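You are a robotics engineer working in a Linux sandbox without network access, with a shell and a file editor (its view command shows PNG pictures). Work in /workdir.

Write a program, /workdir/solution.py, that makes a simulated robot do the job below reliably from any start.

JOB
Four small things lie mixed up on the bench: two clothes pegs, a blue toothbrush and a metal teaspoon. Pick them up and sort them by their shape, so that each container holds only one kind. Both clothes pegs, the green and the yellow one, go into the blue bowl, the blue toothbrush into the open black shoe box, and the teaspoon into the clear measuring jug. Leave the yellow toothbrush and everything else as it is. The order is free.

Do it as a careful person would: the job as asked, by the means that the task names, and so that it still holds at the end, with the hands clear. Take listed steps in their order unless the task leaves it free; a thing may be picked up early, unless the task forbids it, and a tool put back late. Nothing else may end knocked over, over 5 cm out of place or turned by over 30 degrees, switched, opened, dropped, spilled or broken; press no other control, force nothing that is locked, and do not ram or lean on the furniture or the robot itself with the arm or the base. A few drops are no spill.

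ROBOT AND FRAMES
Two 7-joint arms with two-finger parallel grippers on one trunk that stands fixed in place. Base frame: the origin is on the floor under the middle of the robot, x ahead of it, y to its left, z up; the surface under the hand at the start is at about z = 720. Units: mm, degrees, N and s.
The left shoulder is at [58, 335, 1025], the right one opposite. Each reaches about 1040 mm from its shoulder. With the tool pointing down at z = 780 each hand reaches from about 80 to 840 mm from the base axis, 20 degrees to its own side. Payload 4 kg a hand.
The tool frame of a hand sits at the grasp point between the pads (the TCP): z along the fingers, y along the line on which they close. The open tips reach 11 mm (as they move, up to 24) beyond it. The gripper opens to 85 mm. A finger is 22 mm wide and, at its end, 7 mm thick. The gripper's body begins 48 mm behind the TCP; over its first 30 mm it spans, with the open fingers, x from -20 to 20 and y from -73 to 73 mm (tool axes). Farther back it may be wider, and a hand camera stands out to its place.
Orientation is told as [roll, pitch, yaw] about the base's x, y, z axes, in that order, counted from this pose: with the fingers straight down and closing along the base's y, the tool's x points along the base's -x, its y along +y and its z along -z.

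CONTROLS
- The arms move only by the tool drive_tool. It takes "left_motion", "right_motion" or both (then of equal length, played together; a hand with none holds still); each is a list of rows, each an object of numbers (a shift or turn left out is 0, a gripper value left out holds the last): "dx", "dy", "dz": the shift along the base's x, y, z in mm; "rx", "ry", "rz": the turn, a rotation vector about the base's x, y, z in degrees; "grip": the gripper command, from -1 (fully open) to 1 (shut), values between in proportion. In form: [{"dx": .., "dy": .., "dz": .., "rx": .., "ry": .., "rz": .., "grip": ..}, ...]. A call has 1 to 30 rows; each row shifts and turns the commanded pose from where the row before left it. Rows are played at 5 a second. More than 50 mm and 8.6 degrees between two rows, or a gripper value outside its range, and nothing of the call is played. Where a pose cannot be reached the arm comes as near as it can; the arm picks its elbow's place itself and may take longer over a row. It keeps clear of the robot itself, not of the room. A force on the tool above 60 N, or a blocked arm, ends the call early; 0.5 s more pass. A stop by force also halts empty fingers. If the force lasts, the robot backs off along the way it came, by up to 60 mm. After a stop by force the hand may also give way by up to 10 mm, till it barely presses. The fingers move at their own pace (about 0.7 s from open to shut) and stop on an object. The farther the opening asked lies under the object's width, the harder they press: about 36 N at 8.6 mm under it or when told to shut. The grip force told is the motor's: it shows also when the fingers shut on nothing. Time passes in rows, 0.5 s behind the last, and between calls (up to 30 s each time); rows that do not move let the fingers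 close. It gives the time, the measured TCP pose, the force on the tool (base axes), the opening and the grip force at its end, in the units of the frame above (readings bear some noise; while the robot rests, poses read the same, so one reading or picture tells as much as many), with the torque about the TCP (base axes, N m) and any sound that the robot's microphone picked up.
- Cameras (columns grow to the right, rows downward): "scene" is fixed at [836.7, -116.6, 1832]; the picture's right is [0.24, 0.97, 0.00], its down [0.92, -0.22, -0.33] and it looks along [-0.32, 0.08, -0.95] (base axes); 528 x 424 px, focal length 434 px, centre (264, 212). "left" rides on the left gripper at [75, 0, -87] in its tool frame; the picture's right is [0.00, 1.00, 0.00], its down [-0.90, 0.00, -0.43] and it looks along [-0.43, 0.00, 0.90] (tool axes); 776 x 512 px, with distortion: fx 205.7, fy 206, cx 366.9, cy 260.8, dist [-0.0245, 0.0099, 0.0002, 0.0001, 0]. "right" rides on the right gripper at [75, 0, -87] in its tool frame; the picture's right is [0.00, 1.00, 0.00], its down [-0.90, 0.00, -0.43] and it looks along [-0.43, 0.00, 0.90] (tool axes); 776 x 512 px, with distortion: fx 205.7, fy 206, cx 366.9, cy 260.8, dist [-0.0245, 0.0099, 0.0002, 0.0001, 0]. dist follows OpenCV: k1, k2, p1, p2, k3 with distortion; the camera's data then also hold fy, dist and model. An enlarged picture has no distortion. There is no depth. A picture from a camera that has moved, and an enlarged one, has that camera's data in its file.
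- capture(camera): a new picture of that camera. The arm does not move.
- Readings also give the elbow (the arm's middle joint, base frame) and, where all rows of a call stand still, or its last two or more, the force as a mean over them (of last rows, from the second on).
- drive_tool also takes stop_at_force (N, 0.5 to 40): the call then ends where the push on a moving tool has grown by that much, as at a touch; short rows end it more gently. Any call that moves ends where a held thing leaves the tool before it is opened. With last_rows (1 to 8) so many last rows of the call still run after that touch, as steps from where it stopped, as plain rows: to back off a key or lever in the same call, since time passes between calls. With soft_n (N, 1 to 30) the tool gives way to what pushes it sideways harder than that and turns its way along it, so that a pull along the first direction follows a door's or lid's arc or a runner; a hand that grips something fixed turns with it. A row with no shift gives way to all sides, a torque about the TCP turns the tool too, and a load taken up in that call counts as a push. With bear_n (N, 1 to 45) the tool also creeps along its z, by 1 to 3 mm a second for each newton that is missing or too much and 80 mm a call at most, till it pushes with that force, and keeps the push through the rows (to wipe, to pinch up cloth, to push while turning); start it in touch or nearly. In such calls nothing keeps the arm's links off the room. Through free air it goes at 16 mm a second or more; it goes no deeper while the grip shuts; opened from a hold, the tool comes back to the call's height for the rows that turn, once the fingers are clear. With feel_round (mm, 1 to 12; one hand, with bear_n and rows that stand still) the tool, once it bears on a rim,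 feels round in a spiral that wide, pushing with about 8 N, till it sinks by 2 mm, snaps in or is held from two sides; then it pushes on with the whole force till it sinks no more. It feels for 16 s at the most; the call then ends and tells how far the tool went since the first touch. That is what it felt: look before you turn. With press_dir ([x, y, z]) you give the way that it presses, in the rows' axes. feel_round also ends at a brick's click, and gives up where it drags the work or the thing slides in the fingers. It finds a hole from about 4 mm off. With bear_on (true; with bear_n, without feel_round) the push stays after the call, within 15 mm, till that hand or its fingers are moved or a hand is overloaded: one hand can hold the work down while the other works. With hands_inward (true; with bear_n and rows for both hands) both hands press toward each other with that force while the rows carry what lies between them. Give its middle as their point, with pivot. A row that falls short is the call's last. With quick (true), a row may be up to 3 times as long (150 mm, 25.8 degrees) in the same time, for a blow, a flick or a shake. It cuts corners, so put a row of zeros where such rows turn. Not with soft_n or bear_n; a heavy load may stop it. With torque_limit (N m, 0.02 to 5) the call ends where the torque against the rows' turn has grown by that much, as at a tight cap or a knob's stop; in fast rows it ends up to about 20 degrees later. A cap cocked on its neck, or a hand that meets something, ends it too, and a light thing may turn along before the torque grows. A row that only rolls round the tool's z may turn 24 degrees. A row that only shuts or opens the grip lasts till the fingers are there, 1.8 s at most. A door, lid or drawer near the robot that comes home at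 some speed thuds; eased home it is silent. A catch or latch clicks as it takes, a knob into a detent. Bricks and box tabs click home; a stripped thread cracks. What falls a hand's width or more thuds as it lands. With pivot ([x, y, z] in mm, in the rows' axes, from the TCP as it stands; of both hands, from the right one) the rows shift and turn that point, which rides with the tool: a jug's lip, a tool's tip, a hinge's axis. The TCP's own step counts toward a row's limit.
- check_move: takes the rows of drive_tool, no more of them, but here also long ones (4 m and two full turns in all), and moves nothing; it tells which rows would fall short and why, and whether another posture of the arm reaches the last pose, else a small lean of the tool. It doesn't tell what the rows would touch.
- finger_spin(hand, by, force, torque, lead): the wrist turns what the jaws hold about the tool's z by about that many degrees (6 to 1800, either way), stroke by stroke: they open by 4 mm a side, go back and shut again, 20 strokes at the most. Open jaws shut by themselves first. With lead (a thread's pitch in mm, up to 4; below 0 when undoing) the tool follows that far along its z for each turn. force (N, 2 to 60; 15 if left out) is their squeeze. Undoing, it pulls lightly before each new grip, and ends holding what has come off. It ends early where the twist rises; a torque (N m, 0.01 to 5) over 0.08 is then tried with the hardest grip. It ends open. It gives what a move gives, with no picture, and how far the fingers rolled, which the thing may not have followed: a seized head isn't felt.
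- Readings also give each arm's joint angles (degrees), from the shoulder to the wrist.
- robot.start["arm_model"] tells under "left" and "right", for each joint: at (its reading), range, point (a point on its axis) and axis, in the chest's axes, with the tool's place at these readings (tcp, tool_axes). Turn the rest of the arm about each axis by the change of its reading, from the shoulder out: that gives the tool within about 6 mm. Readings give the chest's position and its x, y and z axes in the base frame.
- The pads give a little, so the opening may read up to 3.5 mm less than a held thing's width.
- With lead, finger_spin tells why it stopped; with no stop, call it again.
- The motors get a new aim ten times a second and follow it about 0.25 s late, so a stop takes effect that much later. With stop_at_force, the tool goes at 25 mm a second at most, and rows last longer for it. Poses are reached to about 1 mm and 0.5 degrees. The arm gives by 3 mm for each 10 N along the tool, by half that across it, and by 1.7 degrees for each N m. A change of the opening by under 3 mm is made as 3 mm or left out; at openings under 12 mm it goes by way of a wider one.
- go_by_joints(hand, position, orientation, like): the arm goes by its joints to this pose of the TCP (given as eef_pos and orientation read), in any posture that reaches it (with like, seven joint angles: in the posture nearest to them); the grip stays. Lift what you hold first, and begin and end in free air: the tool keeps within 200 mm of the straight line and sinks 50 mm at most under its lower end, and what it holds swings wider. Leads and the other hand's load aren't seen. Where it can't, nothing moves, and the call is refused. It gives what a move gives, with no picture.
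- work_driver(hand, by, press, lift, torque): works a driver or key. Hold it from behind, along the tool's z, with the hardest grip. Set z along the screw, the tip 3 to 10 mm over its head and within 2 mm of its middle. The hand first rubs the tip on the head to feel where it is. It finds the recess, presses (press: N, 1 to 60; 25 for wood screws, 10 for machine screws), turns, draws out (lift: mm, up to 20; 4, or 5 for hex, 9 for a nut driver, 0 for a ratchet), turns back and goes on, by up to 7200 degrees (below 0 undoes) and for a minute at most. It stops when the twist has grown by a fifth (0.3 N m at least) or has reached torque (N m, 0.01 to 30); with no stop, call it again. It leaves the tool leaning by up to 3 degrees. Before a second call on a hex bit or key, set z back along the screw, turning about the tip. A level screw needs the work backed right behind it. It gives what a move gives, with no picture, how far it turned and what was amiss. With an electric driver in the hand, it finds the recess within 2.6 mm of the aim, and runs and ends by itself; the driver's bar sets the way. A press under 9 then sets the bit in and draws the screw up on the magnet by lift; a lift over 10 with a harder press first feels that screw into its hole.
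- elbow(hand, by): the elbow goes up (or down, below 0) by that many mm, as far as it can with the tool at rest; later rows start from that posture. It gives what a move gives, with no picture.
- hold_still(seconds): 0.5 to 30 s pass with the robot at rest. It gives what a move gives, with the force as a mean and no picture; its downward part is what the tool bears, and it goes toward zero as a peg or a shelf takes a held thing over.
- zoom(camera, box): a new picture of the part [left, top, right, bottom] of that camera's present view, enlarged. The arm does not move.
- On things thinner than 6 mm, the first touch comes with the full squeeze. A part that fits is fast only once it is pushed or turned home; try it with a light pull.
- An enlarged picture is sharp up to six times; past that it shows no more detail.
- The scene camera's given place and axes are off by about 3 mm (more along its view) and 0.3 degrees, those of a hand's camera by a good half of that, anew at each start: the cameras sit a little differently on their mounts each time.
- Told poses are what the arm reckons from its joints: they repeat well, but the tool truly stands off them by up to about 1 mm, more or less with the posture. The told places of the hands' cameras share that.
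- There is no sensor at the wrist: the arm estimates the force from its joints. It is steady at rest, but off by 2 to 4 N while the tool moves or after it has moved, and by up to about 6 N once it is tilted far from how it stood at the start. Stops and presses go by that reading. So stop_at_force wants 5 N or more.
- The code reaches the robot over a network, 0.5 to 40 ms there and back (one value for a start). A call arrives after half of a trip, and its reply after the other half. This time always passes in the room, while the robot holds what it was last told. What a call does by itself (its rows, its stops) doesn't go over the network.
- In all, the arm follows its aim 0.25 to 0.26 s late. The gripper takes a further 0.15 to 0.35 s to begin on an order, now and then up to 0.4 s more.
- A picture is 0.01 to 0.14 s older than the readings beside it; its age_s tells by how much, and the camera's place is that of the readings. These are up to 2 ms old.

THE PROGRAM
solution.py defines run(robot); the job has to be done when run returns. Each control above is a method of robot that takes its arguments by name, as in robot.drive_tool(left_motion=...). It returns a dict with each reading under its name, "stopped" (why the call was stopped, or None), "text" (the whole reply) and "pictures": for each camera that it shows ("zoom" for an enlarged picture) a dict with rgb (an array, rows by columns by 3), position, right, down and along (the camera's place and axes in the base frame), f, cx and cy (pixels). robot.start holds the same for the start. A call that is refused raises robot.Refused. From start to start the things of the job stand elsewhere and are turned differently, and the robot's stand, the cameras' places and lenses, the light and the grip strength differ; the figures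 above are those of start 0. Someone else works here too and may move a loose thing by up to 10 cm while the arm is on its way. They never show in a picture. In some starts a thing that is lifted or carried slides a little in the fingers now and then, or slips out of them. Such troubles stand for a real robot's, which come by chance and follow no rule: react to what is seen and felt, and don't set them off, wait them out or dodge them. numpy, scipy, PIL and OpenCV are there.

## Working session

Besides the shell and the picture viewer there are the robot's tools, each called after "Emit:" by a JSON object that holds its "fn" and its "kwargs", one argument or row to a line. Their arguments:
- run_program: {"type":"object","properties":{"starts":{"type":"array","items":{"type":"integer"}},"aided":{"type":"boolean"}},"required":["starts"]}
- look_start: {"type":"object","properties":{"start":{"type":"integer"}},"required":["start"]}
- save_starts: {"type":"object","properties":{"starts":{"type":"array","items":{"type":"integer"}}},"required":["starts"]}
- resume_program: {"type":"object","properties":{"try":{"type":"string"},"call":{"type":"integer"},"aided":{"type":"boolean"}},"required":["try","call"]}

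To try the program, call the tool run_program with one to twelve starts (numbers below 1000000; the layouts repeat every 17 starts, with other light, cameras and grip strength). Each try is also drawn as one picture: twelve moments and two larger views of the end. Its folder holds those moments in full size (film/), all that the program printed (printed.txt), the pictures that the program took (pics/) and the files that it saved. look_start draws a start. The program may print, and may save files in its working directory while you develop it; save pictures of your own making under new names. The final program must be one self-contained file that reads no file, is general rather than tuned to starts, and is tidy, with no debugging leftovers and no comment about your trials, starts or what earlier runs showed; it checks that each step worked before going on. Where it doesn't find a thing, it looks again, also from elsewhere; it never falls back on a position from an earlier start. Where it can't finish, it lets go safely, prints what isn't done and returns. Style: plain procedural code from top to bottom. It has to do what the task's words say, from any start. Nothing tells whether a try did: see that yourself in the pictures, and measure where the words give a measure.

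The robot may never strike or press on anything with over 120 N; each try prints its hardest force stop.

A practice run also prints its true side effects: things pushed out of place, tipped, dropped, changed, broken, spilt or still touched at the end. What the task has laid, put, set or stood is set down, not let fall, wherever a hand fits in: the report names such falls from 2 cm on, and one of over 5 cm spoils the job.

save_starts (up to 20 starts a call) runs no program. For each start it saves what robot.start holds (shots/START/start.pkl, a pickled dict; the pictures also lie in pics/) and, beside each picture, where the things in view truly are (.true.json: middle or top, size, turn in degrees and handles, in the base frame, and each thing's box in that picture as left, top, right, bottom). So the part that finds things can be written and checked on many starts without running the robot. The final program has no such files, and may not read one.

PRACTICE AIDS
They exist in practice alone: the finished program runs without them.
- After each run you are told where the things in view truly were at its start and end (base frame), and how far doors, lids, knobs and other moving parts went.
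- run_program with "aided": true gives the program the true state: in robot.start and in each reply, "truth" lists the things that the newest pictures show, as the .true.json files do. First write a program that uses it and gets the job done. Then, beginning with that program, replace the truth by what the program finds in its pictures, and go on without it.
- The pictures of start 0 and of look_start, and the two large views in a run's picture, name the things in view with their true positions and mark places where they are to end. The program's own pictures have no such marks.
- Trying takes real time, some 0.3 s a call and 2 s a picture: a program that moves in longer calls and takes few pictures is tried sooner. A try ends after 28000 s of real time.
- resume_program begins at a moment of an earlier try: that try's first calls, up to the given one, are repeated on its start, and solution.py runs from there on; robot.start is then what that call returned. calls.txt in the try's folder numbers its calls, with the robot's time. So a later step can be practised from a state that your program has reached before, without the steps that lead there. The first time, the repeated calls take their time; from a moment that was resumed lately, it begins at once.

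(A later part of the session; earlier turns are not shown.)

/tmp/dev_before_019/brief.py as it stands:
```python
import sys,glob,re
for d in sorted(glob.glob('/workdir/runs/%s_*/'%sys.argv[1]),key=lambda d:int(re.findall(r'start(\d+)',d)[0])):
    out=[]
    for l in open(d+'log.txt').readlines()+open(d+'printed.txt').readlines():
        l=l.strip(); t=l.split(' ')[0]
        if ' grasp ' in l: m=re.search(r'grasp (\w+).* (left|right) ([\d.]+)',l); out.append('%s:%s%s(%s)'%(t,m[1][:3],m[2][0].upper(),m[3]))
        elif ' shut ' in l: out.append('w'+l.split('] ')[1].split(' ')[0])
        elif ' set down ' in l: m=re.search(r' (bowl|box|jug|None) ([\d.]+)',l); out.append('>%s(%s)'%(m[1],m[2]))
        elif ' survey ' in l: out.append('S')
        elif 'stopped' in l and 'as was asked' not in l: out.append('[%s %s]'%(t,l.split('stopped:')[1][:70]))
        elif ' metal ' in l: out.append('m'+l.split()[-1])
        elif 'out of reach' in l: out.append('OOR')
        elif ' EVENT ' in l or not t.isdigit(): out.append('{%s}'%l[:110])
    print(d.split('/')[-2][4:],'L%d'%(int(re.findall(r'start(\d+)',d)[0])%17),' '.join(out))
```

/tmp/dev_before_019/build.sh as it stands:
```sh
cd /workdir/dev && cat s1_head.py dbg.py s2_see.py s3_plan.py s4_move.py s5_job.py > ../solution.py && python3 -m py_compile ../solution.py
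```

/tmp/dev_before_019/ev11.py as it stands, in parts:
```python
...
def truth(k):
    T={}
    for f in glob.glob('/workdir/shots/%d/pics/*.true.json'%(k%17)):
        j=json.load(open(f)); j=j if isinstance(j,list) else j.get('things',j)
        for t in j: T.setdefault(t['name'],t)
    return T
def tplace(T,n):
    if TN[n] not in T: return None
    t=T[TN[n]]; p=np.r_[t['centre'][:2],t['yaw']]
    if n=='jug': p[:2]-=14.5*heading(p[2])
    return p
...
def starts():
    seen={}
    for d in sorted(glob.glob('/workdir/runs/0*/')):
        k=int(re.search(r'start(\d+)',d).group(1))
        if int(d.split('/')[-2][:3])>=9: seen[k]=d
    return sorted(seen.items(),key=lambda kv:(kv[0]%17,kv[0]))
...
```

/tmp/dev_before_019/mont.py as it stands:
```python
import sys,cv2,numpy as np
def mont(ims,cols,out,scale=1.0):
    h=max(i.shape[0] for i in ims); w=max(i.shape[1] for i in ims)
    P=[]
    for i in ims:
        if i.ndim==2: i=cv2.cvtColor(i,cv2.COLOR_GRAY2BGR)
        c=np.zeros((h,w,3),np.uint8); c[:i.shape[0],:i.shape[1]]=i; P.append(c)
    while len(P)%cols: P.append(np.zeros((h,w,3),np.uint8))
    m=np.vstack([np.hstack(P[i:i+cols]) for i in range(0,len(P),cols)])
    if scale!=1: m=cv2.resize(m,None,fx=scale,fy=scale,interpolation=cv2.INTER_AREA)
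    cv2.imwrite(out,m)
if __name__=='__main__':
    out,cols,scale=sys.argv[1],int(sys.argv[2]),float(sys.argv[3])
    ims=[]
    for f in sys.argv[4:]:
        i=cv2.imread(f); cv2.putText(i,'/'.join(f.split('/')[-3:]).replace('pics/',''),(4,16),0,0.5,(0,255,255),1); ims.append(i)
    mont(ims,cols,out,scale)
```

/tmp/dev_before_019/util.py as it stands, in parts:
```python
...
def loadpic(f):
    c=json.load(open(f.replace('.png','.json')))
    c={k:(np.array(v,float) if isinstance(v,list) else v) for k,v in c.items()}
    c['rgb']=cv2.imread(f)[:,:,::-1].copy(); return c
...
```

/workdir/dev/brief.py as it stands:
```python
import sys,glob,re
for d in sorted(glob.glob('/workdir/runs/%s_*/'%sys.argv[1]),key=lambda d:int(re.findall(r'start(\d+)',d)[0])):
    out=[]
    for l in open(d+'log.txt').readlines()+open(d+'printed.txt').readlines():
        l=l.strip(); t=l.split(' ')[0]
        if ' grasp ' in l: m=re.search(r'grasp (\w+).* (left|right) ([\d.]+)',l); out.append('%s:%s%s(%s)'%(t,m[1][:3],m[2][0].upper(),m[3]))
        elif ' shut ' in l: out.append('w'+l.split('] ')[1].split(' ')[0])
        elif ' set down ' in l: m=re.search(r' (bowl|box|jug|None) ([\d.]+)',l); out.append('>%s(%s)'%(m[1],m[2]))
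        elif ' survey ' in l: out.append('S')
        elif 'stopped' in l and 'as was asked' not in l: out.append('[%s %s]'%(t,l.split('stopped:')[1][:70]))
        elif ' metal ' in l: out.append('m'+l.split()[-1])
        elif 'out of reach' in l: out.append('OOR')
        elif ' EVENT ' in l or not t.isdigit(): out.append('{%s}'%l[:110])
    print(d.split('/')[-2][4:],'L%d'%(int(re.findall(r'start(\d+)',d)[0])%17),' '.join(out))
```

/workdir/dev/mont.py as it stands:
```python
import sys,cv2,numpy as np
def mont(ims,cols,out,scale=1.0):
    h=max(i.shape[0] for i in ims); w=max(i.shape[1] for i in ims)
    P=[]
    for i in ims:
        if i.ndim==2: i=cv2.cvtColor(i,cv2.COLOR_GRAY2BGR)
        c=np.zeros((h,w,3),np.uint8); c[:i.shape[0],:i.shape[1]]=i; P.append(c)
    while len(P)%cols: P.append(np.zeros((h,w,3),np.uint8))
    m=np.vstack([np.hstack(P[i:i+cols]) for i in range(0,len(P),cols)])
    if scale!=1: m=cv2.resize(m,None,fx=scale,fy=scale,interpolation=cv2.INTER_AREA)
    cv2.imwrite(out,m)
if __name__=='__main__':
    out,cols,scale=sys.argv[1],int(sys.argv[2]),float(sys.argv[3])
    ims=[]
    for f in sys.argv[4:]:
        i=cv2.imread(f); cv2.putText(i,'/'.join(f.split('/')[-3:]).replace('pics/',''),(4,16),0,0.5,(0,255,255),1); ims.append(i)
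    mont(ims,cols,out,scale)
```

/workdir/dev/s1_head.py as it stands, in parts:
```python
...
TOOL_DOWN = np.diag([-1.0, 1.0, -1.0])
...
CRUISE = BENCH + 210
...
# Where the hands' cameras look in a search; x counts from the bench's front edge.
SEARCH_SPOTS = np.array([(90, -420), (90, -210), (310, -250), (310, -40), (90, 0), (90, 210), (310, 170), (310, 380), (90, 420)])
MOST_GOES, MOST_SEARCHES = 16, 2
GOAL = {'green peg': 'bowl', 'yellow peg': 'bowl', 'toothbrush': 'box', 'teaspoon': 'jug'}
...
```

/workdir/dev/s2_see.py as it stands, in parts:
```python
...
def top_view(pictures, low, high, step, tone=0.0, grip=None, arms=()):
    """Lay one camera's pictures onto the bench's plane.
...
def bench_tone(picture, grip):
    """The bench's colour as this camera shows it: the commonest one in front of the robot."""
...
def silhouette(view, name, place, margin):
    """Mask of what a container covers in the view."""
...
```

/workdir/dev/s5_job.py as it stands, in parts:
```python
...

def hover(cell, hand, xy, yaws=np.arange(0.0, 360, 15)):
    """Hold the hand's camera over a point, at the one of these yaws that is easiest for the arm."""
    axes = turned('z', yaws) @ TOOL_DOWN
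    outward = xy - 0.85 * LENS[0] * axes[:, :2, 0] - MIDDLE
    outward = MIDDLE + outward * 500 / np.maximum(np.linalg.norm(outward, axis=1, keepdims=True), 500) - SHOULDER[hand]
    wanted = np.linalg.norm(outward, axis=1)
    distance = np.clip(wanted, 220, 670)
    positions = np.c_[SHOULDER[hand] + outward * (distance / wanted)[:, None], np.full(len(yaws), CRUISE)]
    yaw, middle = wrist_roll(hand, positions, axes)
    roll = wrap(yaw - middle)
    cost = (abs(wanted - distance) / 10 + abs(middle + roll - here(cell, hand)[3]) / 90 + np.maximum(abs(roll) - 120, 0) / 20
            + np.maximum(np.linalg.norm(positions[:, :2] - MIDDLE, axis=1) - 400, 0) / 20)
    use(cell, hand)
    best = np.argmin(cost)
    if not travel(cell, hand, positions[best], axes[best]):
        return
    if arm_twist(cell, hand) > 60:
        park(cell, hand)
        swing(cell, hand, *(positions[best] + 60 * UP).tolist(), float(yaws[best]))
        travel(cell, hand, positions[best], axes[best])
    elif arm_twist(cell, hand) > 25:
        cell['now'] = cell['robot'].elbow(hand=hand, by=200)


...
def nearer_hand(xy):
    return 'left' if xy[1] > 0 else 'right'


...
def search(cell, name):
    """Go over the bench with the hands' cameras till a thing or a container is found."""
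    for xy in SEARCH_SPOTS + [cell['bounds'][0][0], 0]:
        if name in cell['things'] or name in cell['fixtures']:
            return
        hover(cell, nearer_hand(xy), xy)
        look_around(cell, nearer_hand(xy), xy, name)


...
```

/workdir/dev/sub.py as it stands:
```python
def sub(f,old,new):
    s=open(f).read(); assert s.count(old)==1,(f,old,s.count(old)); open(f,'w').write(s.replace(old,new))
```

```bash
cd /workdir; python3 dev/brief.py 022; for k in 116 1056; do head -40 runs/022_start$k/log.txt | grep -v "refit b" | cut -c1-170 | head -22; done
```

```text
start116 L14 S 69:greL(0.0) w13.6 >bowl(0.4) 110:yelL(1.5) w13.6 >bowl(3.6) {171 EVENT swing right 990 [98.5, -49.5, 45.4]} 183:tooR(0.0) w12.1 >box(0.0) S {Not done: the teaspoon is not in the jug.}
start1000 L14 S 23:greL(0.0) {40 EVENT doubt [0. 0.]} 47:greL(0.0) w13.6 >bowl(0.4) 83:yelL(1.5) w13.6 >bowl(4.2) 138:tooR(0.0) w12.5 >box(0.0) 182:teaR(0.0) w8.0 >jug(8.0) {207 EVENT container moved or thing lost [-10. 8. 0.] 8.0} >jug(8.0) m407.0 S
start1009 L6 S 58:greL(0.0) w13.7 >bowl(2.6) 108:yelL(2.8) w13.7 >bowl(6.0) {173 EVENT swing right 990 [92.7, -44.5, 49.1]} 184:tooR(0.0) w12.0 >box(1.0) 226:teaR(1.7) w8.4 >jug(9.8) m1335.0 S
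start1024 L4 S 24:greL(0.0) w13.6 >bowl(0.4) 66:yelL(0.8) w13.6 >bowl(4.6) 126:tooR(0.0) w14.3 >box(0.0) {175 EVENT drag teaspoon 1.3 (-23.333333333333332, 90.0, 30.0, 15) [13. 48. 0.]} 208:teaR(6.8) w7.7 >None(0.6) 240:teaR(1.2) w8.0 >jug(6.3) m1217.0 S
start1037 L0 S {18 EVENT swing left 990 [71.3, -29.5, 55.1]} 30:greL(0.0) w13.7 >bowl(0.6) 75:yelL(0.0) w13.7 >bowl(6.5) 134:tooR(0.0) w12.4 >box(2.3) 178:teaR(0.0) w7.9 >jug(6.3) m1501.0 S
start1056 L2 {6 EVENT swing right 1130 [-112.4, 22.2, -117.4]} S 76:greL(3.7) w13.6 >bowl(1.8) 118:yelL(0.0) w13.6 >bowl(6.4) {185 EVENT swing right 990 [99.0, -50.4, 44.4]} 196:tooR(0.0) w12.0 >box(0.0) S {Not done: the teaspoon is not in the jug.}
4 left travel [ 300. 430. 1130. 65. 0. 0.] off [-0.3 0. 0.4] J [-31.0, -7.4, -6.6, 97.7, -1.0, 89.6, 139.4] w 85.2
6 right travel [ 300. -430. 1130. -65. 0. 0.] off [-0.3 -0.4 0.6] J [-45.3, -7.2, -18.3, 97.1, -2.5, 89.9, 141.9] w 85.2
6 fixture bowl [0.88 0.55 0.46]
6 fixture box [0.83 0.45 0.39]
6 fixture jug [0.44 0.35 0.32]
6 fixture rack [0.59 0.41 0.4 ]
6 survey {bowl: ([548., 143., 0.]), box: ([616., -86., 0.]), rack: ([ 632., -422., 90.])} {green peg: (([373., 300., 81.]), 0.97), yellow peg: (([412., 90., 134.]), 0.28)
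18 right travel [ 304. -365. 930. -240. 0. 0.] off [ 0.5 0.2 -0.1] J [-48.3, 3.4, -40.9, 128.4, 2.5, 49.4, -54.2] w 85.2
19 refit jug [ 342.1 -430.8] None [0.45 0.28]
19 around [ 336. -420.] {}
22 right travel [ 304. -155. 930. -240. 0. 0.] off [-0. 0.3 -0.2] J [-9.7, 14.9, -53.8, 120.3, 15.2, 51.9, -112.8] w 85.2
23 refit jug [ 340.8 -220.1] None [0.28 0.28]
23 around [ 336. -210.] {teaspoon: (([ 386.6, -163.8, 94.5]), 0.66)}
27 right travel [ 524. -195. 930. -240. 0. 0.] off [ 0.1 0.2 -0.2] J [-3.4, 33.7, -31.4, 88.0, 18.7, 63.9, -92.1] w 85.2
28 refit jug [ 561.4 -260.5] None [0.23 0.21]
28 around [ 556. -250.] {}
31 right travel [ 524. 15. 930. -240. 0. 0.] off [0.5 0.1 0.2] J [25.2, 44.3, -23.8, 65.7, 17.2, 73.5, -107.6] w 85.2
31 refit jug [562.1 -49.9] None [0.29 0.24]
31 around [556. -40.] {yellow peg: (([402.5, 105.9, 123.9]), 0.96)}
35 right travel [ 291. 45. 930. -225. 0. 0.] off [-0.7 0.1 1.1] J [37.4, 27.6, -30.3, 97.4, 15.7, 58.9, -118.1] w 85.2
36 refit jug [344. -8.6] None [0.25 0.21]
36 around [336. 0.] {yellow peg: (([403. , 107.7, -56.5]), 0.99), toothbrush: (([300.5, 16.5, -73.3]), 1.0)}
3 left travel [ 300. 430. 1130. 65. 0. 0.] off [-0.4 0.4 -0.5] J [5.5, -9.0, 23.3, 98.6, 3.5, 89.6, 132.5] w 85.1
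6 right travel [ 300. -430. 1130. -65. 0. 0.] off [-1.4 -0.6 0.1] J [-112.4, 22.2, -117.4, 96.6, 19.7, 93.9, 109.4] w 85.1
6 EVENT swing right 1130 [-112.4, 22.2, -117.4]
11 fixture bowl [0.84 0.79 0.36]
11 fixture box [0.86 0.45 0.42]
11 fixture jug [0.53 0.32 0.31]
11 fixture rack [0.59 0.5 0.49]
11 survey {bowl: ([512., 292., 0.]), box: ([623., -90., -0.]), rack: ([ 638., -411., 89.])} {green peg: (([475., 70., 3.]), 0.95), yellow peg: (([328., 80., 63.]), 0.6), 
23 right travel [ 312. -365. 930. -240. 0. 0.] off [-0.7 0.9 -0.6] J [-24.8, 3.0, -17.7, 128.2, 1.4, 49.2, -54.0] w 85.1
23 refit jug [ 347.1 -429.1] None [0.55 0.28]
23 around [ 344. -420.] {}
26 right travel [ 312. -155. 930. -240. 0. 0.] off [-0.5 0.4 0.4] J [3.8, 11.8, -36.2, 119.9, 9.2, 50.9, -104.9] w 85.1
27 refit jug [ 347.6 -219.4] None [0.28 0.27]
27 around [ 344. -210.] {toothbrush: (([ 304.8, -122.8, -117.7]), 1.0), teaspoon: (([ 388. , -161.6, 274.5]), 0.71)}
30 right travel [ 532. -195. 930. -240. 0. 0.] off [ 1. -0.3 -0.2] J [-1.4, 33.9, -27.9, 86.4, 16.8, 64.2, -89.9] w 85.1
31 refit jug [ 569. -260.1] None [0.24 0.24]
31 around [ 564. -250.] {}
35 right travel [ 532. 15. 930. -240. 0. 0.] off [-1.1 0.6 0.3] J [28.7, 43.7, -15.5, 64.7, 11.0, 73.0, -103.3] w 85.1
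35 refit jug [567.1 -49.7] None [0.28 0.23]
35 around [564. -40.] {green peg: (([ 471.2, 69.7, -177.6]), 0.96)}
39 right travel [ 298. 45. 930. -225. 0. 0.] off [-0.1 -0.3 -0.9] J [41.1, 27.2, -23.6, 96.6, 12.2, 58.7, -113.6] w 85.1
39 refit jug [350.6 -8.6] None [0.29 0.29]
```

```bash
cd /workdir; ls runs/022_start116/pics | grep png | sed -n '4,12p' | tr '\n' ' '; f=$(ls runs/022_start116/pics/*_right.png | sed -n 2p); g=$(ls runs/022_start1056/pics/*_right.png | sed -n 2p); python3 dev/mont.py dev/a.png 2 0.8 $f $g
```

```text
004_zoom.png 005_zoom.png 006_zoom.png 007_zoom.png 011_right.png 012_zoom.png 016_right.png 017_zoom.png 020_right.png 
```

View /workdir/dev/a.png

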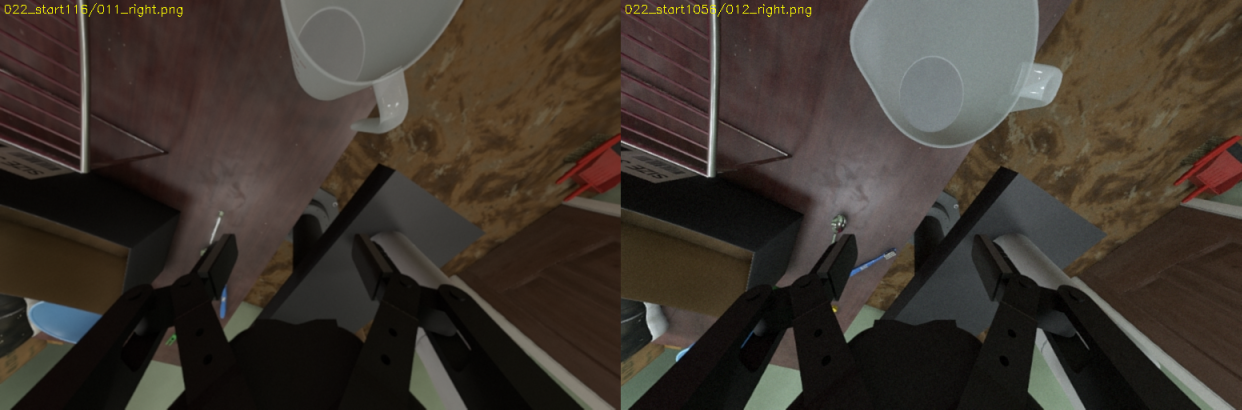

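```bash
cd /workdir/dev; python3 - <<'E'
from sub import sub
J='s5_job.py'
sub(J,"def hover(cell, hand, xy, yaws=np.arange(0.0, 360, 15)):","def hover(cell, hand, xy, yaws=np.arange(0.0, 360, 15), z=CRUISE):")
sub(J,"np.full(len(yaws), CRUISE)]","np.full(len(yaws), z)]")
sub(J,'''    """Go over the bench with the hands' cameras till a thing or a container is found."""''','''    """Go over the bench with the hands' cameras till a thing is found, or from higher up a container."""''')
sub(J,"        hover(cell, nearer_hand(xy), xy)\n","        hover(cell, nearer_hand(xy), xy, z=CRUISE if name in GOAL else CRUISE + 190)\n")
sub('s1_head.py',"[(90, -420), (90, -210), (310, -250), (310, -40), (90, 0), (90, 210), (310, 170), (310, 380), (90, 420)]","[(110, -460), (90, -230), (310, -250), (310, -40), (90, 0), (90, 210), (310, 170), (310, 380), (90, 420)]")
E
sh build.sh
```

```text
(no output)
```

Emit:
{"fn": "run_program", "kwargs": {
  "starts": [116,1056,1009]
}}

```text
start 116: the program ran to its end; ended at 222 s after 121 calls; force stops 0; side effects: none; picture: runs/023_start116/film.png
truly, at the start (base frame, mm): clothes peg middle [379.0, 298.0, 725.0], turned -99.0 degrees; rinsing bowl middle [552.0, 139.0, 762.0], turned -3.0 degrees; clothes peg middle [404.0, 109.0, 725.0], turned -57.0 degrees; spare toothbrush middle [300.0, 17.0, 728.0], turned -74.0 degrees; shoe box middle [620.0, -90.0, 778.0], turned 0.0 degrees; teaspoon middle [387.0, -160.0, 727.0], turned 94.0 degrees; measuring jug middle [333.0, -524.0, 792.0], turned 146.0 degrees; peg arm middle [402.0, 99.0, 725.0], turned to -0.0 degrees (shut 0.0, open 13.0); peg arm middle [372.0, 292.0, 725.0], turned to -0.0 degrees (shut 0.0, open 13.0); wire drying stand middle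 [638.0, -435.0, 784.0], turned -90.0 degrees
truly, at the end (base frame, mm): clothes peg middle [553.0, 136.0, 729.0], turned -135.0 degrees; rinsing bowl middle [552.0, 139.0, 762.0], turned -3.0 degrees; clothes peg middle [561.0, 133.0, 738.0], turned -46.0 degrees; spare toothbrush middle [620.0, -92.0, 732.0], turned 180.0 degrees; shoe box middle [620.0, -90.0, 778.0], turned 0.0 degrees; teaspoon middle [343.0, -546.0, 783.0], turned 77.0 degrees; measuring jug middle [333.0, -524.0, 792.0], turned 146.0 degrees
truly, parts that move: peg arm turns from 0 (shut) to 13 (open) degrees: -0 at the start, -0 to -0 on the way, -0 at the end; peg arm turns from 0 (shut) to 13 (open) degrees: -0 at the start, -0 to -0 on the way, -0 at the end; peg arm turns from 0 (shut) to 13 (open) degrees: -0 at the start, -0 to -0 on the way, -0 at the end; desk fan vanes turns from 0 (shut) to 180 (open) degrees: 0 at the start, 0 to 0 on the way, 0 at the end; peg arm turns from 0 (shut) to 13 (open) degrees: -0 at the start, -0 to -0 on the way, -0 at the end; peg arm turns from 0 (shut) to 13 (open) degrees: -0 at the start, -0 to -0 on the way, -0 at the end; peg arm turns from 0 (shut) to 13 (open) degrees: -0 at the start, -0 to -0 on the way, -0 at the end; peg arm turns from 0 (shut) to 13 (open) degrees: -0 at the start, -0 to -0 on the way, -0 at the end

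start 1056: the program ran to its end; ended at 234 s after 119 calls; force stops 0; side effects: none; picture: runs/023_start1056/film.png
truly, at the start (base frame, mm): clothes peg middle [474.0, 67.0, 725.0], turned -177.0 degrees; rinsing bowl middle [510.0, 292.0, 762.0], turned 54.0 degrees; clothes peg middle [333.0, 92.0, 725.0], turned -116.0 degrees; spare toothbrush middle [306.0, -123.0, 728.0], turned -118.0 degrees; shoe box middle [620.0, -90.0, 778.0], turned 0.0 degrees; teaspoon middle [391.0, -160.0, 727.0], turned -85.0 degrees; measuring jug middle [335.0, -488.0, 792.0], turned -158.0 degrees; wire drying stand middle [638.0, -435.0, 784.0], turned -90.0 degrees
truly, at the end (base frame, mm): clothes peg middle [513.0, 290.0, 729.0], turned -180.0 degrees; rinsing bowl middle [510.0, 292.0, 762.0], turned 54.0 degrees; clothes peg middle [513.0, 281.0, 738.0], turned -93.0 degrees; spare toothbrush middle [626.0, -90.0, 732.0], turned -179.0 degrees; shoe box middle [620.0, -90.0, 778.0], turned 0.0 degrees; teaspoon middle [346.0, -484.0, 775.0], turned 73.0 degrees; measuring jug middle [335.0, -488.0, 792.0], turned -158.0 degrees
truly, parts that move: desk fan vanes turns from 0 (shut) to 180 (open) degrees: 0 at the start, 0 to 0 on the way, 0 at the end; peg arm turns from 0 (shut) to 13 (open) degrees: -0 at the start, -0 to -0 on the way, -0 at the end; peg arm turns from 0 (shut) to 13 (open) degrees: -0 at the start, -0 to -0 on the way, -0 at the end; peg arm turns from 0 (shut) to 13 (open) degrees: -0 at the start, -0 to -0 on the way, -0 at the end; peg arm turns from 0 (shut) to 13 (open) degrees: -0 at the start, -0 to -0 on the way, -0 at the end; peg arm turns from 0 (shut) to 13 (open) degrees: -0 at the start, -0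 to -0 on the way, -0 at the end; peg arm turns from 0 (shut) to 13 (open) degrees: -0 at the start, -0 to -0 on the way, -0 at the end; peg arm turns from 0 (shut) to 13 (open) degrees: -0 at the start, -0 to -0 on the way, -0 at the end

start 1009: the program ran to its end; ended at 275 s after 144 calls; force stops 0; side effects: none; picture: runs/023_start1009/film.png
truly, at the start (base frame, mm): clothes peg middle [430.0, 225.0, 725.0], turned 2.0 degrees; rinsing bowl middle [545.0, 470.0, 762.0], turned 178.0 degrees; clothes peg middle [655.0, 168.0, 725.0], turned -20.0 degrees; spare toothbrush middle [360.0, 19.0, 728.0], turned 78.0 degrees; shoe box middle [670.0, 10.0, 778.0], turned 0.0 degrees; teaspoon middle [422.0, -5.0, 727.0], turned -85.0 degrees; measuring jug middle [397.0, -186.0, 792.0], turned -4.0 degrees; wire drying stand middle [688.0, -335.0, 784.0], turned -90.0 degrees
truly, at the end (base frame, mm): clothes peg middle [545.0, 471.0, 729.0], turned 45.0 degrees; rinsing bowl middle [545.0, 470.0, 762.0], turned 178.0 degrees; clothes peg middle [535.0, 475.0, 738.0], turned 115.0 degrees; spare toothbrush middle [669.0, 21.0, 731.0], turned -1.0 degrees; shoe box middle [670.0, 10.0, 778.0], turned 0.0 degrees; teaspoon middle [367.0, -184.0, 779.0], turned -4.0 degrees; measuring jug middle [397.0, -186.0, 792.0], turned -4.0 degrees
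truly, parts that move: desk fan vanes turns from 0 (shut) to 180 (open) degrees: 0 at the start, 0 to 0 on the way, 0 at the end; peg arm turns from 0 (shut) to 13 (open) degrees: -0 at the start, -0 to -0 on the way, -0 at the end; peg arm turns from 0 (shut) to 13 (open) degrees: -0 at the start, -0 to -0 on the way, -0 at the end; peg arm turns from 0 (shut) to 13 (open) degrees: -0 at the start, -0 to -0 on the way, -0 at the end; peg arm turns from 0 (shut) to 13 (open) degrees: -0 at the start, -0 to -0 on the way, -0 at the end; peg arm turns from 0 (shut) to 13 (open) degrees: -0 at the start, -0 to -0 on the way, -0 at the end; peg arm turns from 0 (shut) to 13 (open) degrees: -0 at the start, -0 to -0 on the way, -0 at the end; peg arm turns from 0 (shut) to 13 (open) degrees: -0 at the start, -0 to -0 on the way, -0 at the end
```

```bash
cd /workdir/dev; cat > ev16.py <<'E'
from ev11 import *
def stats(d,k):
    T=truth(k); r=[k]
    for cam in ('scene','left','right'):
        c=loadpic(d+'pics/000_%s.png'%cam); g=None if cam=='scene' else (TOOL_DOWN,85)
        t=bench_tone(c,g); v=top_view([c],(300,-500),(800,500),2.5,t,g)
        m=v['seen']&(abs(v['green'])<0.06)&(abs(v['yellow'])<0.08)
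        G=c['rgb'].astype(np.float32).mean(-1); hf=G-cv2.GaussianBlur(G,(0,0),0.8)
        b=silhouette(v,'bowl',tplace(T,'bowl'),-15)&v['seen']&(v['green']-v['yellow']>0.5)
        r+=[t[0],t[1],t[2],np.median(abs(hf)),np.percentile(abs(hf),99.5)/np.exp(t[0])*10,np.median((v['green']-v['yellow'])[b]) if b.sum()>50 else np.nan, np.percentile(v['light'][m],99)]
    return r
old=np.array([stats(d,k) for k,d in starts() if k<1000]); new=np.array([stats('/workdir/shots/%d/'%k,k) for k in range(1000,1060)])
N=[c+'.'+n for c in 'SLR' for n in ('light','g','y','noise','sharp','bowl','glare')]
for j,n in enumerate(N,1):
    lo,hi=np.nanmin(old[:,j]),np.nanmax(old[:,j]); w=0.05*(hi-lo)
    print(n,'%.2f..%.2f'%(lo,hi),' '.join('%d:%.2f'%(r[0],r[j]) for r in new if r[j]<lo-w or r[j]>hi+w))
E
python3 ev16.py
```

```text
S.light 4.24..4.73 1009:4.19
S.g -0.30..-0.01 
S.y -0.03..0.14 
S.noise 0.58..1.42 
S.sharp 2.60..8.44 
S.bowl 0.83..0.96 
S.glare 0.18..0.63 
L.light 3.98..4.59 
L.g -0.31..-0.15 1037:-0.34 1051:-0.14 1055:-0.33
L.y -0.01..0.19 
L.noise 0.34..1.11 
L.sharp 1.90..6.69 1004:1.53 1030:7.24
L.bowl 0.91..1.05 1004:0.90 1042:0.90 1056:0.90
L.glare 0.20..0.57 
R.light 4.05..4.60 1047:3.97
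R.g -0.30..-0.17 1010:-0.15 1056:-0.15
R.y -0.01..0.17 
R.noise 0.37..1.17 1002:1.23 1034:1.21
R.sharp 1.36..5.67 
R.bowl 0.87..1.13 
R.glare 0.18..0.49 
```

Emit:
{"fn": "run_program", "kwargs": {
  "starts": [1004,1047,1051,1055,1010,1002,1034,1042,1030]
}}

```text
start 1004: the program ran to its end; ended at 282 s after 137 calls; force stops 0; side effects: none; picture: runs/024_start1004/film.png
truly, at the start (base frame, mm): clothes peg middle [471.0, 249.0, 725.0], turned 87.0 degrees; rinsing bowl middle [578.0, 300.0, 762.0], turned 2.0 degrees; clothes peg middle [606.0, 86.0, 725.0], turned 172.0 degrees; spare toothbrush middle [355.0, -11.0, 728.0], turned 105.0 degrees; shoe box middle [670.0, -40.0, 778.0], turned 0.0 degrees; teaspoon middle [390.0, -137.0, 727.0], turned -3.0 degrees; measuring jug middle [409.0, -317.0, 792.0], turned 112.0 degrees
truly, at the end (base frame, mm): clothes peg middle [583.0, 303.0, 729.0], turned 15.0 degrees; rinsing bowl middle [578.0, 300.0, 762.0], turned 2.0 degrees; clothes peg middle [571.0, 307.0, 738.0], turned 67.0 degrees; spare toothbrush middle [666.0, -41.0, 732.0], turned 0.0 degrees; shoe box middle [670.0, -40.0, 778.0], turned 0.0 degrees; teaspoon middle [411.0, -329.0, 775.0], turned 27.0 degrees; measuring jug middle [409.0, -317.0, 792.0], turned 112.0 degrees
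truly, parts that move: peg arm turns from 0 (shut) to 13 (open) degrees: -0 at the start, -0 to -0 on the way, -0 at the end; peg arm turns from 0 (shut) to 13 (open) degrees: -0 at the start, -0 to -0 on the way, -0 at the end; peg arm turns from 0 (shut) to 13 (open) degrees: 2.5 at the start, 2.5 to 2.6 on the way, 2.6 at the end; peg arm turns from 0 (shut) to 13 (open) degrees: 3 at the start, 3 to 3 on the way, 3 at the end; peg arm turns from 0 (shut) to 13 (open) degrees: 3 at the start, 3 to 3 on the way, 3 at the end; peg arm turns from 0 (shut) to 13 (open) degrees: 3 at the start, 3 to 3 on the way, 3 at the end; peg arm turns from 0 (shut) to 13 (open) degrees: 3 at the start, 3 to 3 on the way, 3 at the end; peg arm turns from 0 (shut) to 13 (open) degrees: -0 at the start, -0 to -0 on the way, -0 at the end

start 1047: the program ran to its end; ended at 219 s after 115 calls; force stops 0; side effects: none; picture: runs/024_start1047/film.png
truly, at the start (base frame, mm): clothes peg middle [565.0, 146.0, 725.0], turned 34.0 degrees; rinsing bowl middle [487.0, 313.0, 762.0], turned 104.0 degrees; clothes peg middle [283.0, 129.0, 725.0], turned -66.0 degrees; spare toothbrush middle [286.0, -177.0, 728.0], turned -99.0 degrees; shoe box middle [620.0, -40.0, 778.0], turned 0.0 degrees; teaspoon middle [345.0, -3.0, 727.0], turned 16.0 degrees; measuring jug middle [402.0, -453.0, 792.0], turned -76.0 degrees; peg arm middle [574.0, 144.0, 725.0], turned to -0.0 degrees (shut 0.0, open 13.0); peg arm middle [280.0, 120.0, 725.0], turned to -0.0 degrees (shut 0.0, open 13.0)
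truly, at the end (base frame, mm): clothes peg middle [485.0, 315.0, 729.0], turned 75.0 degrees; rinsing bowl middle [487.0, 313.0, 762.0], turned 104.0 degrees; clothes peg middle [498.0, 312.0, 738.0], turned -19.0 degrees; spare toothbrush middle [620.0, -40.0, 732.0], turned 180.0 degrees; shoe box middle [620.0, -40.0, 778.0], turned 0.0 degrees; teaspoon middle [398.0, -455.0, 784.0], turned 89.0 degrees; measuring jug middle [402.0, -453.0, 792.0], turned -76.0 degrees; desk fan vanes middle [660.0, -643.0, 985.0], turned to 0.0 degrees (shut 0.0, open 180.0)
truly, parts that move: peg arm turns from 0 (shut) to 13 (open) degrees: -0 at the start, -0 to -0 on the way, -0 at the end; peg arm turns from 0 (shut) to 13 (open) degrees: -0 at the start, -0 to -0 on the way, -0 at the end; desk fan vanes turns from 0 (shut) to 180 (open) degrees: 0 at the start, 0 to 0 on the way, 0 at the end; peg arm turns from 0 (shut) to 13 (open) degrees: -0 at the start, -0 to -0 on the way, -0 at the end; peg arm turns from 0 (shut) to 13 (open) degrees: -0 at the start, -0 to -0 on the way, -0 at the end; peg arm turns from 0 (shut) to 13 (open) degrees: -0 at the start, -0 to -0 on the way, -0 at the end; peg arm turns from 0 (shut) to 13 (open) degrees: -0 at the start, -0 to -0 on the way, -0 at the end; peg arm turns from 0 (shut) to 13 (open) degrees: -0 at the start, -0 to -0 on the way, -0 at the end

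start 1051: the program ran to its end; ended at 250 s after 135 calls; force stops 0; side effects: none; picture: runs/024_start1051/film.png
truly, at the start (base frame, mm): clothes peg middle [379.0, 298.0, 725.0], turned -99.0 degrees; rinsing bowl middle [552.0, 139.0, 762.0], turned -3.0 degrees; clothes peg middle [404.0, 109.0, 725.0], turned -57.0 degrees; spare toothbrush middle [300.0, 17.0, 728.0], turned -74.0 degrees; shoe box middle [620.0, -90.0, 778.0], turned 0.0 degrees; teaspoon middle [387.0, -160.0, 727.0], turned 94.0 degrees; measuring jug middle [333.0, -524.0, 792.0], turned 146.0 degrees; peg arm middle [402.0, 99.0, 725.0], turned to -0.0 degrees (shut 0.0, open 13.0)
truly, at the end (base frame, mm): clothes peg middle [553.0, 137.0, 729.0], turned -135.0 degrees; rinsing bowl middle [552.0, 139.0, 762.0], turned -3.0 degrees; clothes peg middle [561.0, 133.0, 738.0], turned -46.0 degrees; spare toothbrush middle [622.0, -91.0, 732.0], turned 180.0 degrees; shoe box middle [620.0, -90.0, 778.0], turned 0.0 degrees; teaspoon middle [338.0, -549.0, 786.0], turned 93.0 degrees; measuring jug middle [333.0, -524.0, 792.0], turned 146.0 degrees
truly, parts that move: peg arm turns from 0 (shut) to 13 (open) degrees: -0 at the start, -0 to -0 on the way, -0 at the end; peg arm turns from 0 (shut) to 13 (open) degrees: -0 at the start, -0 to -0 on the way, -0 at the end; peg arm turns from 0 (shut) to 13 (open) degrees: -0 at the start, -0 to -0 on the way, -0 at the end; peg arm turns from 0 (shut) to 13 (open) degrees: -0 at the start, -0 to -0 on the way, -0 at the end; peg arm turns from 0 (shut) to 13 (open) degrees: -0 at the start, -0 to -0 on the way, -0 at the end; peg arm turns from 0 (shut) to 13 (open) degrees: -0 at the start,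 -0 to -0 on the way, -0 at the end; peg arm turns from 0 (shut) to 13 (open) degrees: -0 at the start, -0 to -0 on the way, -0 at the end; peg arm turns from 0 (shut) to 13 (open) degrees: -0 at the start, -0 to -0 on the way, -0 at the end

start 1055: the program ran to its end; ended at 308 s after 161 calls; force stops 0; side effects: none; picture: runs/024_start1055/film.png
truly, at the start (base frame, mm): clothes peg middle [471.0, 249.0, 725.0], turned 87.0 degrees; rinsing bowl middle [578.0, 300.0, 762.0], turned 2.0 degrees; clothes peg middle [606.0, 86.0, 725.0], turned 172.0 degrees; spare toothbrush middle [355.0, -11.0, 728.0], turned 105.0 degrees; shoe box middle [670.0, -40.0, 778.0], turned 0.0 degrees; teaspoon middle [390.0, -137.0, 727.0], turned -3.0 degrees; measuring jug middle [409.0, -317.0, 792.0], turned 112.0 degrees; peg arm middle [478.0, 256.0, 725.0], turned to -0.0 degrees (shut 0.0, open 13.0); peg arm middle [600.0, 93.0, 725.0], turned to -0.0 degrees (shut 0.0, open 13.0)
truly, at the end (base frame, mm): clothes peg middle [578.0, 370.0, 733.0], turned 79.0 degrees; rinsing bowl middle [563.0, 375.0, 762.0], turned 5.0 degrees; clothes peg middle [553.0, 381.0, 737.0], turned 9.0 degrees; spare toothbrush middle [673.0, -41.0, 732.0], turned 0.0 degrees; shoe box middle [670.0, -40.0, 778.0], turned 0.0 degrees; teaspoon middle [401.0, -340.0, 785.0], turned 31.0 degrees; measuring jug middle [409.0, -317.0, 792.0], turned 112.0 degrees
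truly, parts that move: peg arm turns from 0 (shut) to 13 (open) degrees: -0 at the start, -0 to -0 on the way, -0 at the end; peg arm turns from 0 (shut) to 13 (open) degrees: -0 at the start, -0 to -0 on the way, -0 at the end; peg arm turns from 0 (shut) to 13 (open) degrees: 13 at the start, 13 to 13 on the way, 13 at the end; peg arm turns from 0 (shut) to 13 (open) degrees: 13 at the start, 13 to 13 on the way, 13 at the end; peg arm turns from 0 (shut) to 13 (open) degrees: 13 at the start, 13 to 13 on the way, 13 at the end; peg arm turns from 0 (shut) to 13 (open) degrees: 13 at the start, 13 to 13 on the way, 13 at the end; peg arm turns from 0 (shut) to 13 (open) degrees: 13 at the start, 13 to 13 on the way, 13 at the end; peg arm turns from 0 (shut) to 13 (open) degrees: 13 at the start, 13 to 13 on the way, 13 at the end
The right arm keeps its posture: it found no way there; nothing moved

start 1010: the program ran to its end; ended at 280 s after 146 calls; force stops 0; side effects: none; picture: runs/024_start1010/film.png
truly, at the start (base frame, mm): clothes peg middle [426.0, 235.0, 725.0], turned -119.0 degrees; rinsing bowl middle [562.0, 402.0, 762.0], turned -33.0 degrees; clothes peg middle [501.0, 157.0, 725.0], turned -73.0 degrees; spare toothbrush middle [407.0, -137.0, 728.0], turned 57.0 degrees; shoe box middle [720.0, -40.0, 778.0], turned 0.0 degrees; teaspoon middle [447.0, 81.0, 727.0], turned 8.0 degrees; measuring jug middle [464.0, -394.0, 792.0], turned 127.0 degrees; peg arm middle [417.0, 232.0, 725.0], turned to -0.0 degrees (shut 0.0, open 13.0); peg arm middle [497.0, 148.0, 725.0], turned to -0.0 degrees (shut 0.0, open 13.0)
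truly, at the end (base frame, mm): clothes peg middle [561.0, 404.0, 729.0], turned 45.0 degrees; rinsing bowl middle [562.0, 402.0, 762.0], turned -33.0 degrees; clothes peg middle [553.0, 410.0, 738.0], turned 97.0 degrees; spare toothbrush middle [621.0, -98.0, 790.0], turned 31.0 degrees; shoe box middle [720.0, -40.0, 778.0], turned 0.0 degrees; teaspoon middle [473.0, -409.0, 775.0], turned 81.0 degrees; measuring jug middle [464.0, -394.0, 792.0], turned 127.0 degrees
truly, parts that move: peg arm turns from 0 (shut) to 13 (open) degrees: -0 at the start, -0 to -0 on the way, -0 at the end; peg arm turns from 0 (shut) to 13 (open) degrees: -0 at the start, -0 to -0 on the way, -0 at the end; peg arm turns from 0 (shut) to 13 (open) degrees: -0 at the start, -0 to -0 on the way, -0 at the end; peg arm turns from 0 (shut) to 13 (open) degrees: -0 at the start, -0 to -0 on the way, -0 at the end; peg arm turns from 0 (shut) to 13 (open) degrees: -0 at the start, -0 to -0 on the way, -0 at the end; peg arm turns from 0 (shut) to 13 (open) degrees: -0 at the start, -0 to -0 on the way, -0 at the end; peg arm turns from 0 (shut) to 13 (open) degrees: -0 at the start, -0 to -0 on the way, -0 at the end; peg arm turns from 0 (shut) to 13 (open) degrees: -0 at the start, -0 to -0 on the way, -0 at the end

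start 1002: the program ran to its end; ended at 240 s after 137 calls; force stops 0; side effects: none; picture: runs/024_start1002/film.png
truly, at the start (base frame, mm): clothes peg middle [431.0, 334.0, 725.0], turned 178.0 degrees; rinsing bowl middle [579.0, 186.0, 762.0], turned -99.0 degrees; clothes peg middle [323.0, 106.0, 725.0], turned 116.0 degrees; spare toothbrush middle [340.0, -85.0, 728.0], turned -89.0 degrees; shoe box middle [670.0, -40.0, 778.0], turned 0.0 degrees; teaspoon middle [407.0, -17.0, 727.0], turned 61.0 degrees; measuring jug middle [440.0, -374.0, 792.0], turned -13.0 degrees; peg arm middle [424.0, 341.0, 725.0], turned to -0.0 degrees (shut 0.0, open 13.0); peg arm middle [326.0, 115.0, 725.0], turned to -0.0 degrees (shut 0.0, open 13.0)
truly, at the end (base frame, mm): clothes peg middle [582.0, 185.0, 729.0], turned -135.0 degrees; rinsing bowl middle [579.0, 186.0, 762.0], turned -99.0 degrees; clothes peg middle [570.0, 192.0, 738.0], turned 134.0 degrees; spare toothbrush middle [671.0, -42.0, 732.0], turned -180.0 degrees; shoe box middle [670.0, -40.0, 778.0], turned 0.0 degrees; teaspoon middle [415.0, -385.0, 785.0], turned 59.0 degrees; measuring jug middle [440.0, -374.0, 792.0], turned -13.0 degrees
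truly, parts that move: peg arm turns from 0 (shut) to 13 (open) degrees: -0 at the start, -0 to -0 on the way, -0 at the end; peg arm turns from 0 (shut) to 13 (open) degrees: -0 at the start, -0 to -0 on the way, -0 at the end; peg arm turns from 0 (shut) to 13 (open) degrees: -0 at the start, -0 to -0 on the way, -0 at the end; peg arm turns from 0 (shut) to 13 (open) degrees: -0 at the start, -0 to -0 on the way, -0 at the end; peg arm turns from 0 (shut) to 13 (open) degrees: -0 at the start, -0 to -0 on the way, -0 at the end; peg arm turns from 0 (shut) to 13 (open) degrees: -0 at the start, -0 to -0 on the way, -0 at the end; peg arm turns from 0 (shut) to 13 (open) degrees: -0 at the start, -0 to -0 on the way, -0 at the end; peg arm turns from 0 (shut) to 13 (open) degrees: -0 at the start, -0 to -0 on the way, -0 at the end

start 1034: the program ran to its end; ended at 217 s after 118 calls; force stops 0; side effects: none; picture: runs/024_start1034/film.png
truly, at the start (base frame, mm): clothes peg middle [379.0, 298.0, 725.0], turned -99.0 degrees; rinsing bowl middle [552.0, 139.0, 762.0], turned -3.0 degrees; clothes peg middle [404.0, 109.0, 725.0], turned -57.0 degrees; spare toothbrush middle [300.0, 17.0, 728.0], turned -74.0 degrees; shoe box middle [620.0, -90.0, 778.0], turned 0.0 degrees; teaspoon middle [387.0, -160.0, 727.0], turned 94.0 degrees; measuring jug middle [333.0, -524.0, 792.0], turned 146.0 degrees; peg arm middle [402.0, 99.0, 725.0], turned to -0.0 degrees (shut 0.0, open 13.0); wire drying stand middle [638.0, -435.0, 784.0], turned -90.0 degrees; peg arm middle [372.0, 292.0, 725.0], turned to -0.0 degrees (shut 0.0, open 13.0)
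truly, at the end (base frame, mm): clothes peg middle [555.0, 139.0, 729.0], turned -135.0 degrees; rinsing bowl middle [552.0, 139.0, 762.0], turned -3.0 degrees; clothes peg middle [561.0, 134.0, 738.0], turned -45.0 degrees; spare toothbrush middle [622.0, -90.0, 732.0], turned 179.0 degrees; shoe box middle [620.0, -90.0, 778.0], turned 0.0 degrees; teaspoon middle [342.0, -550.0, 785.0], turned 77.0 degrees; measuring jug middle [333.0, -524.0, 792.0], turned 146.0 degrees
truly, parts that move: peg arm turns from 0 (shut) to 13 (open) degrees: -0 at the start, -0 to -0 on the way, -0 at the end; peg arm turns from 0 (shut) to 13 (open) degrees: -0 at the start, -0 to -0 on the way, -0 at the end; peg arm turns from 0 (shut) to 13 (open) degrees: -0 at the start, -0 to -0 on the way, -0 at the end; peg arm turns from 0 (shut) to 13 (open) degrees: -0 at the start, -0 to -0 on the way, -0 at the end; peg arm turns from 0 (shut) to 13 (open) degrees: -0 at the start, -0 to -0 on the way, -0 at the end; peg arm turns from 0 (shut) to 13 (open) degrees: -0 at the start, -0 to -0 on the way, -0 at the end; peg arm turns from 0 (shut) to 13 (open) degrees: -0 at the start, -0 to -0 on the way, -0 at the end; peg arm turns from 0 (shut) to 13 (open) degrees: -0 at the start, -0 to -0 on the way, -0 at the end

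start 1042: the program ran to its end; ended at 306 s after 159 calls; force stops 0; side effects: none; picture: runs/024_start1042/film.png
truly, at the start (base frame, mm): clothes peg middle [554.0, 163.0, 725.0], turned -3.0 degrees; rinsing bowl middle [609.0, 351.0, 762.0], turned -162.0 degrees; clothes peg middle [328.0, 246.0, 725.0], turned -87.0 degrees; spare toothbrush middle [433.0, 121.0, 728.0], turned -56.0 degrees; shoe box middle [670.0, 10.0, 778.0], turned 0.0 degrees; teaspoon middle [464.0, -182.0, 727.0], turned 17.0 degrees; measuring jug middle [418.0, -374.0, 792.0], turned 25.0 degrees; wire drying stand middle [688.0, -335.0, 784.0], turned -90.0 degrees
truly, at the end (base frame, mm): clothes peg middle [612.0, 347.0, 729.0], turned 63.0 degrees; rinsing bowl middle [609.0, 351.0, 762.0], turned -162.0 degrees; clothes peg middle [593.0, 366.0, 729.0], turned 48.0 degrees; spare toothbrush middle [672.0, 11.0, 732.0], turned 180.0 degrees; shoe box middle [670.0, 10.0, 778.0], turned 0.0 degrees; teaspoon middle [394.0, -394.0, 785.0], turned 64.0 degrees; measuring jug middle [418.0, -374.0, 792.0], turned 25.0 degrees
truly, parts that move: peg arm turns from 0 (shut) to 13 (open) degrees: -0 at the start, -0 to -0 on the way, -0 at the end; peg arm turns from 0 (shut) to 13 (open) degrees: -0 at the start, -0 to -0 on the way, -0 at the end; peg arm turns from 0 (shut) to 13 (open) degrees: -0 at the start, -0 to -0 on the way, -0 at the end; peg arm turns from 0 (shut) to 13 (open) degrees: 1 at the start, 1 to 1 on the way, 1 at the end; peg arm turns from 0 (shut) to 13 (open) degrees: 1.3 at the start, 1.3 to 1.3 on the way, 1.3 at the end; peg arm turns from 0 (shut) to 13 (open) degrees: 1.3 at the start, 1.3 to 1.3 on the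 way, 1.3 at the end; peg arm turns from 0 (shut) to 13 (open) degrees: 1.3 at the start, 1.3 to 1.3 on the way, 1.3 at the end; peg arm turns from 0 (shut) to 13 (open) degrees: -0 at the start, -0 to -0 on the way, -0 at the end

start 1030: the program ran to its end; ended at 242 s after 129 calls; force stops 0; side effects: none; picture: runs/024_start1030/film.png
truly, at the start (base frame, mm): clothes peg middle [565.0, 146.0, 725.0], turned 34.0 degrees; rinsing bowl middle [487.0, 313.0, 762.0], turned 104.0 degrees; clothes peg middle [283.0, 129.0, 725.0], turned -66.0 degrees; spare toothbrush middle [286.0, -177.0, 728.0], turned -99.0 degrees; shoe box middle [620.0, -40.0, 778.0], turned 0.0 degrees; teaspoon middle [345.0, -3.0, 727.0], turned 16.0 degrees; measuring jug middle [402.0, -453.0, 792.0], turned -76.0 degrees; wire drying stand middle [638.0, -385.0, 784.0], turned -90.0 degrees
truly, at the end (base frame, mm): clothes peg middle [486.0, 315.0, 729.0], turned 30.0 degrees; rinsing bowl middle [487.0, 313.0, 762.0], turned 104.0 degrees; clothes peg middle [491.0, 310.0, 740.0], turned -60.0 degrees; spare toothbrush middle [618.0, -41.0, 732.0], turned -179.0 degrees; shoe box middle [620.0, -40.0, 778.0], turned 0.0 degrees; teaspoon middle [397.0, -460.0, 787.0], turned 90.0 degrees; measuring jug middle [402.0, -453.0, 792.0], turned -76.0 degrees; desk fan vanes middle [660.0, -643.0, 985.0], turned to 0.0 degrees (shut 0.0, open 180.0)
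truly, parts that move: desk fan vanes turns from 0 (shut) to 180 (open) degrees: 0 at the start, 0 to 0 on the way, 0 at the end; peg arm turns from 0 (shut) to 13 (open) degrees: -0 at the start, -0 to -0 on the way, -0 at the end; peg arm turns from 0 (shut) to 13 (open) degrees: -0 at the start, -0 to -0 on the way, -0 at the end; peg arm turns from 0 (shut) to 13 (open) degrees: -0 at the start, -0 to -0 on the way, -0 at the end; peg arm turns from 0 (shut) to 13 (open) degrees: -0 at the start, -0 to -0 on the way, -0 at the end; peg arm turns from 0 (shut) to 13 (open) degrees: -0 at the start, -0 to -0 on the way, -0 at the end; peg arm turns from 0 (shut) to 13 (open) degrees: -0 at the start, -0 to -0 on the way, -0 at the end; peg arm turns from 0 (shut) to 13 (open) degrees: -0 at the start, -0 to -0 on the way, -0 at the end
```

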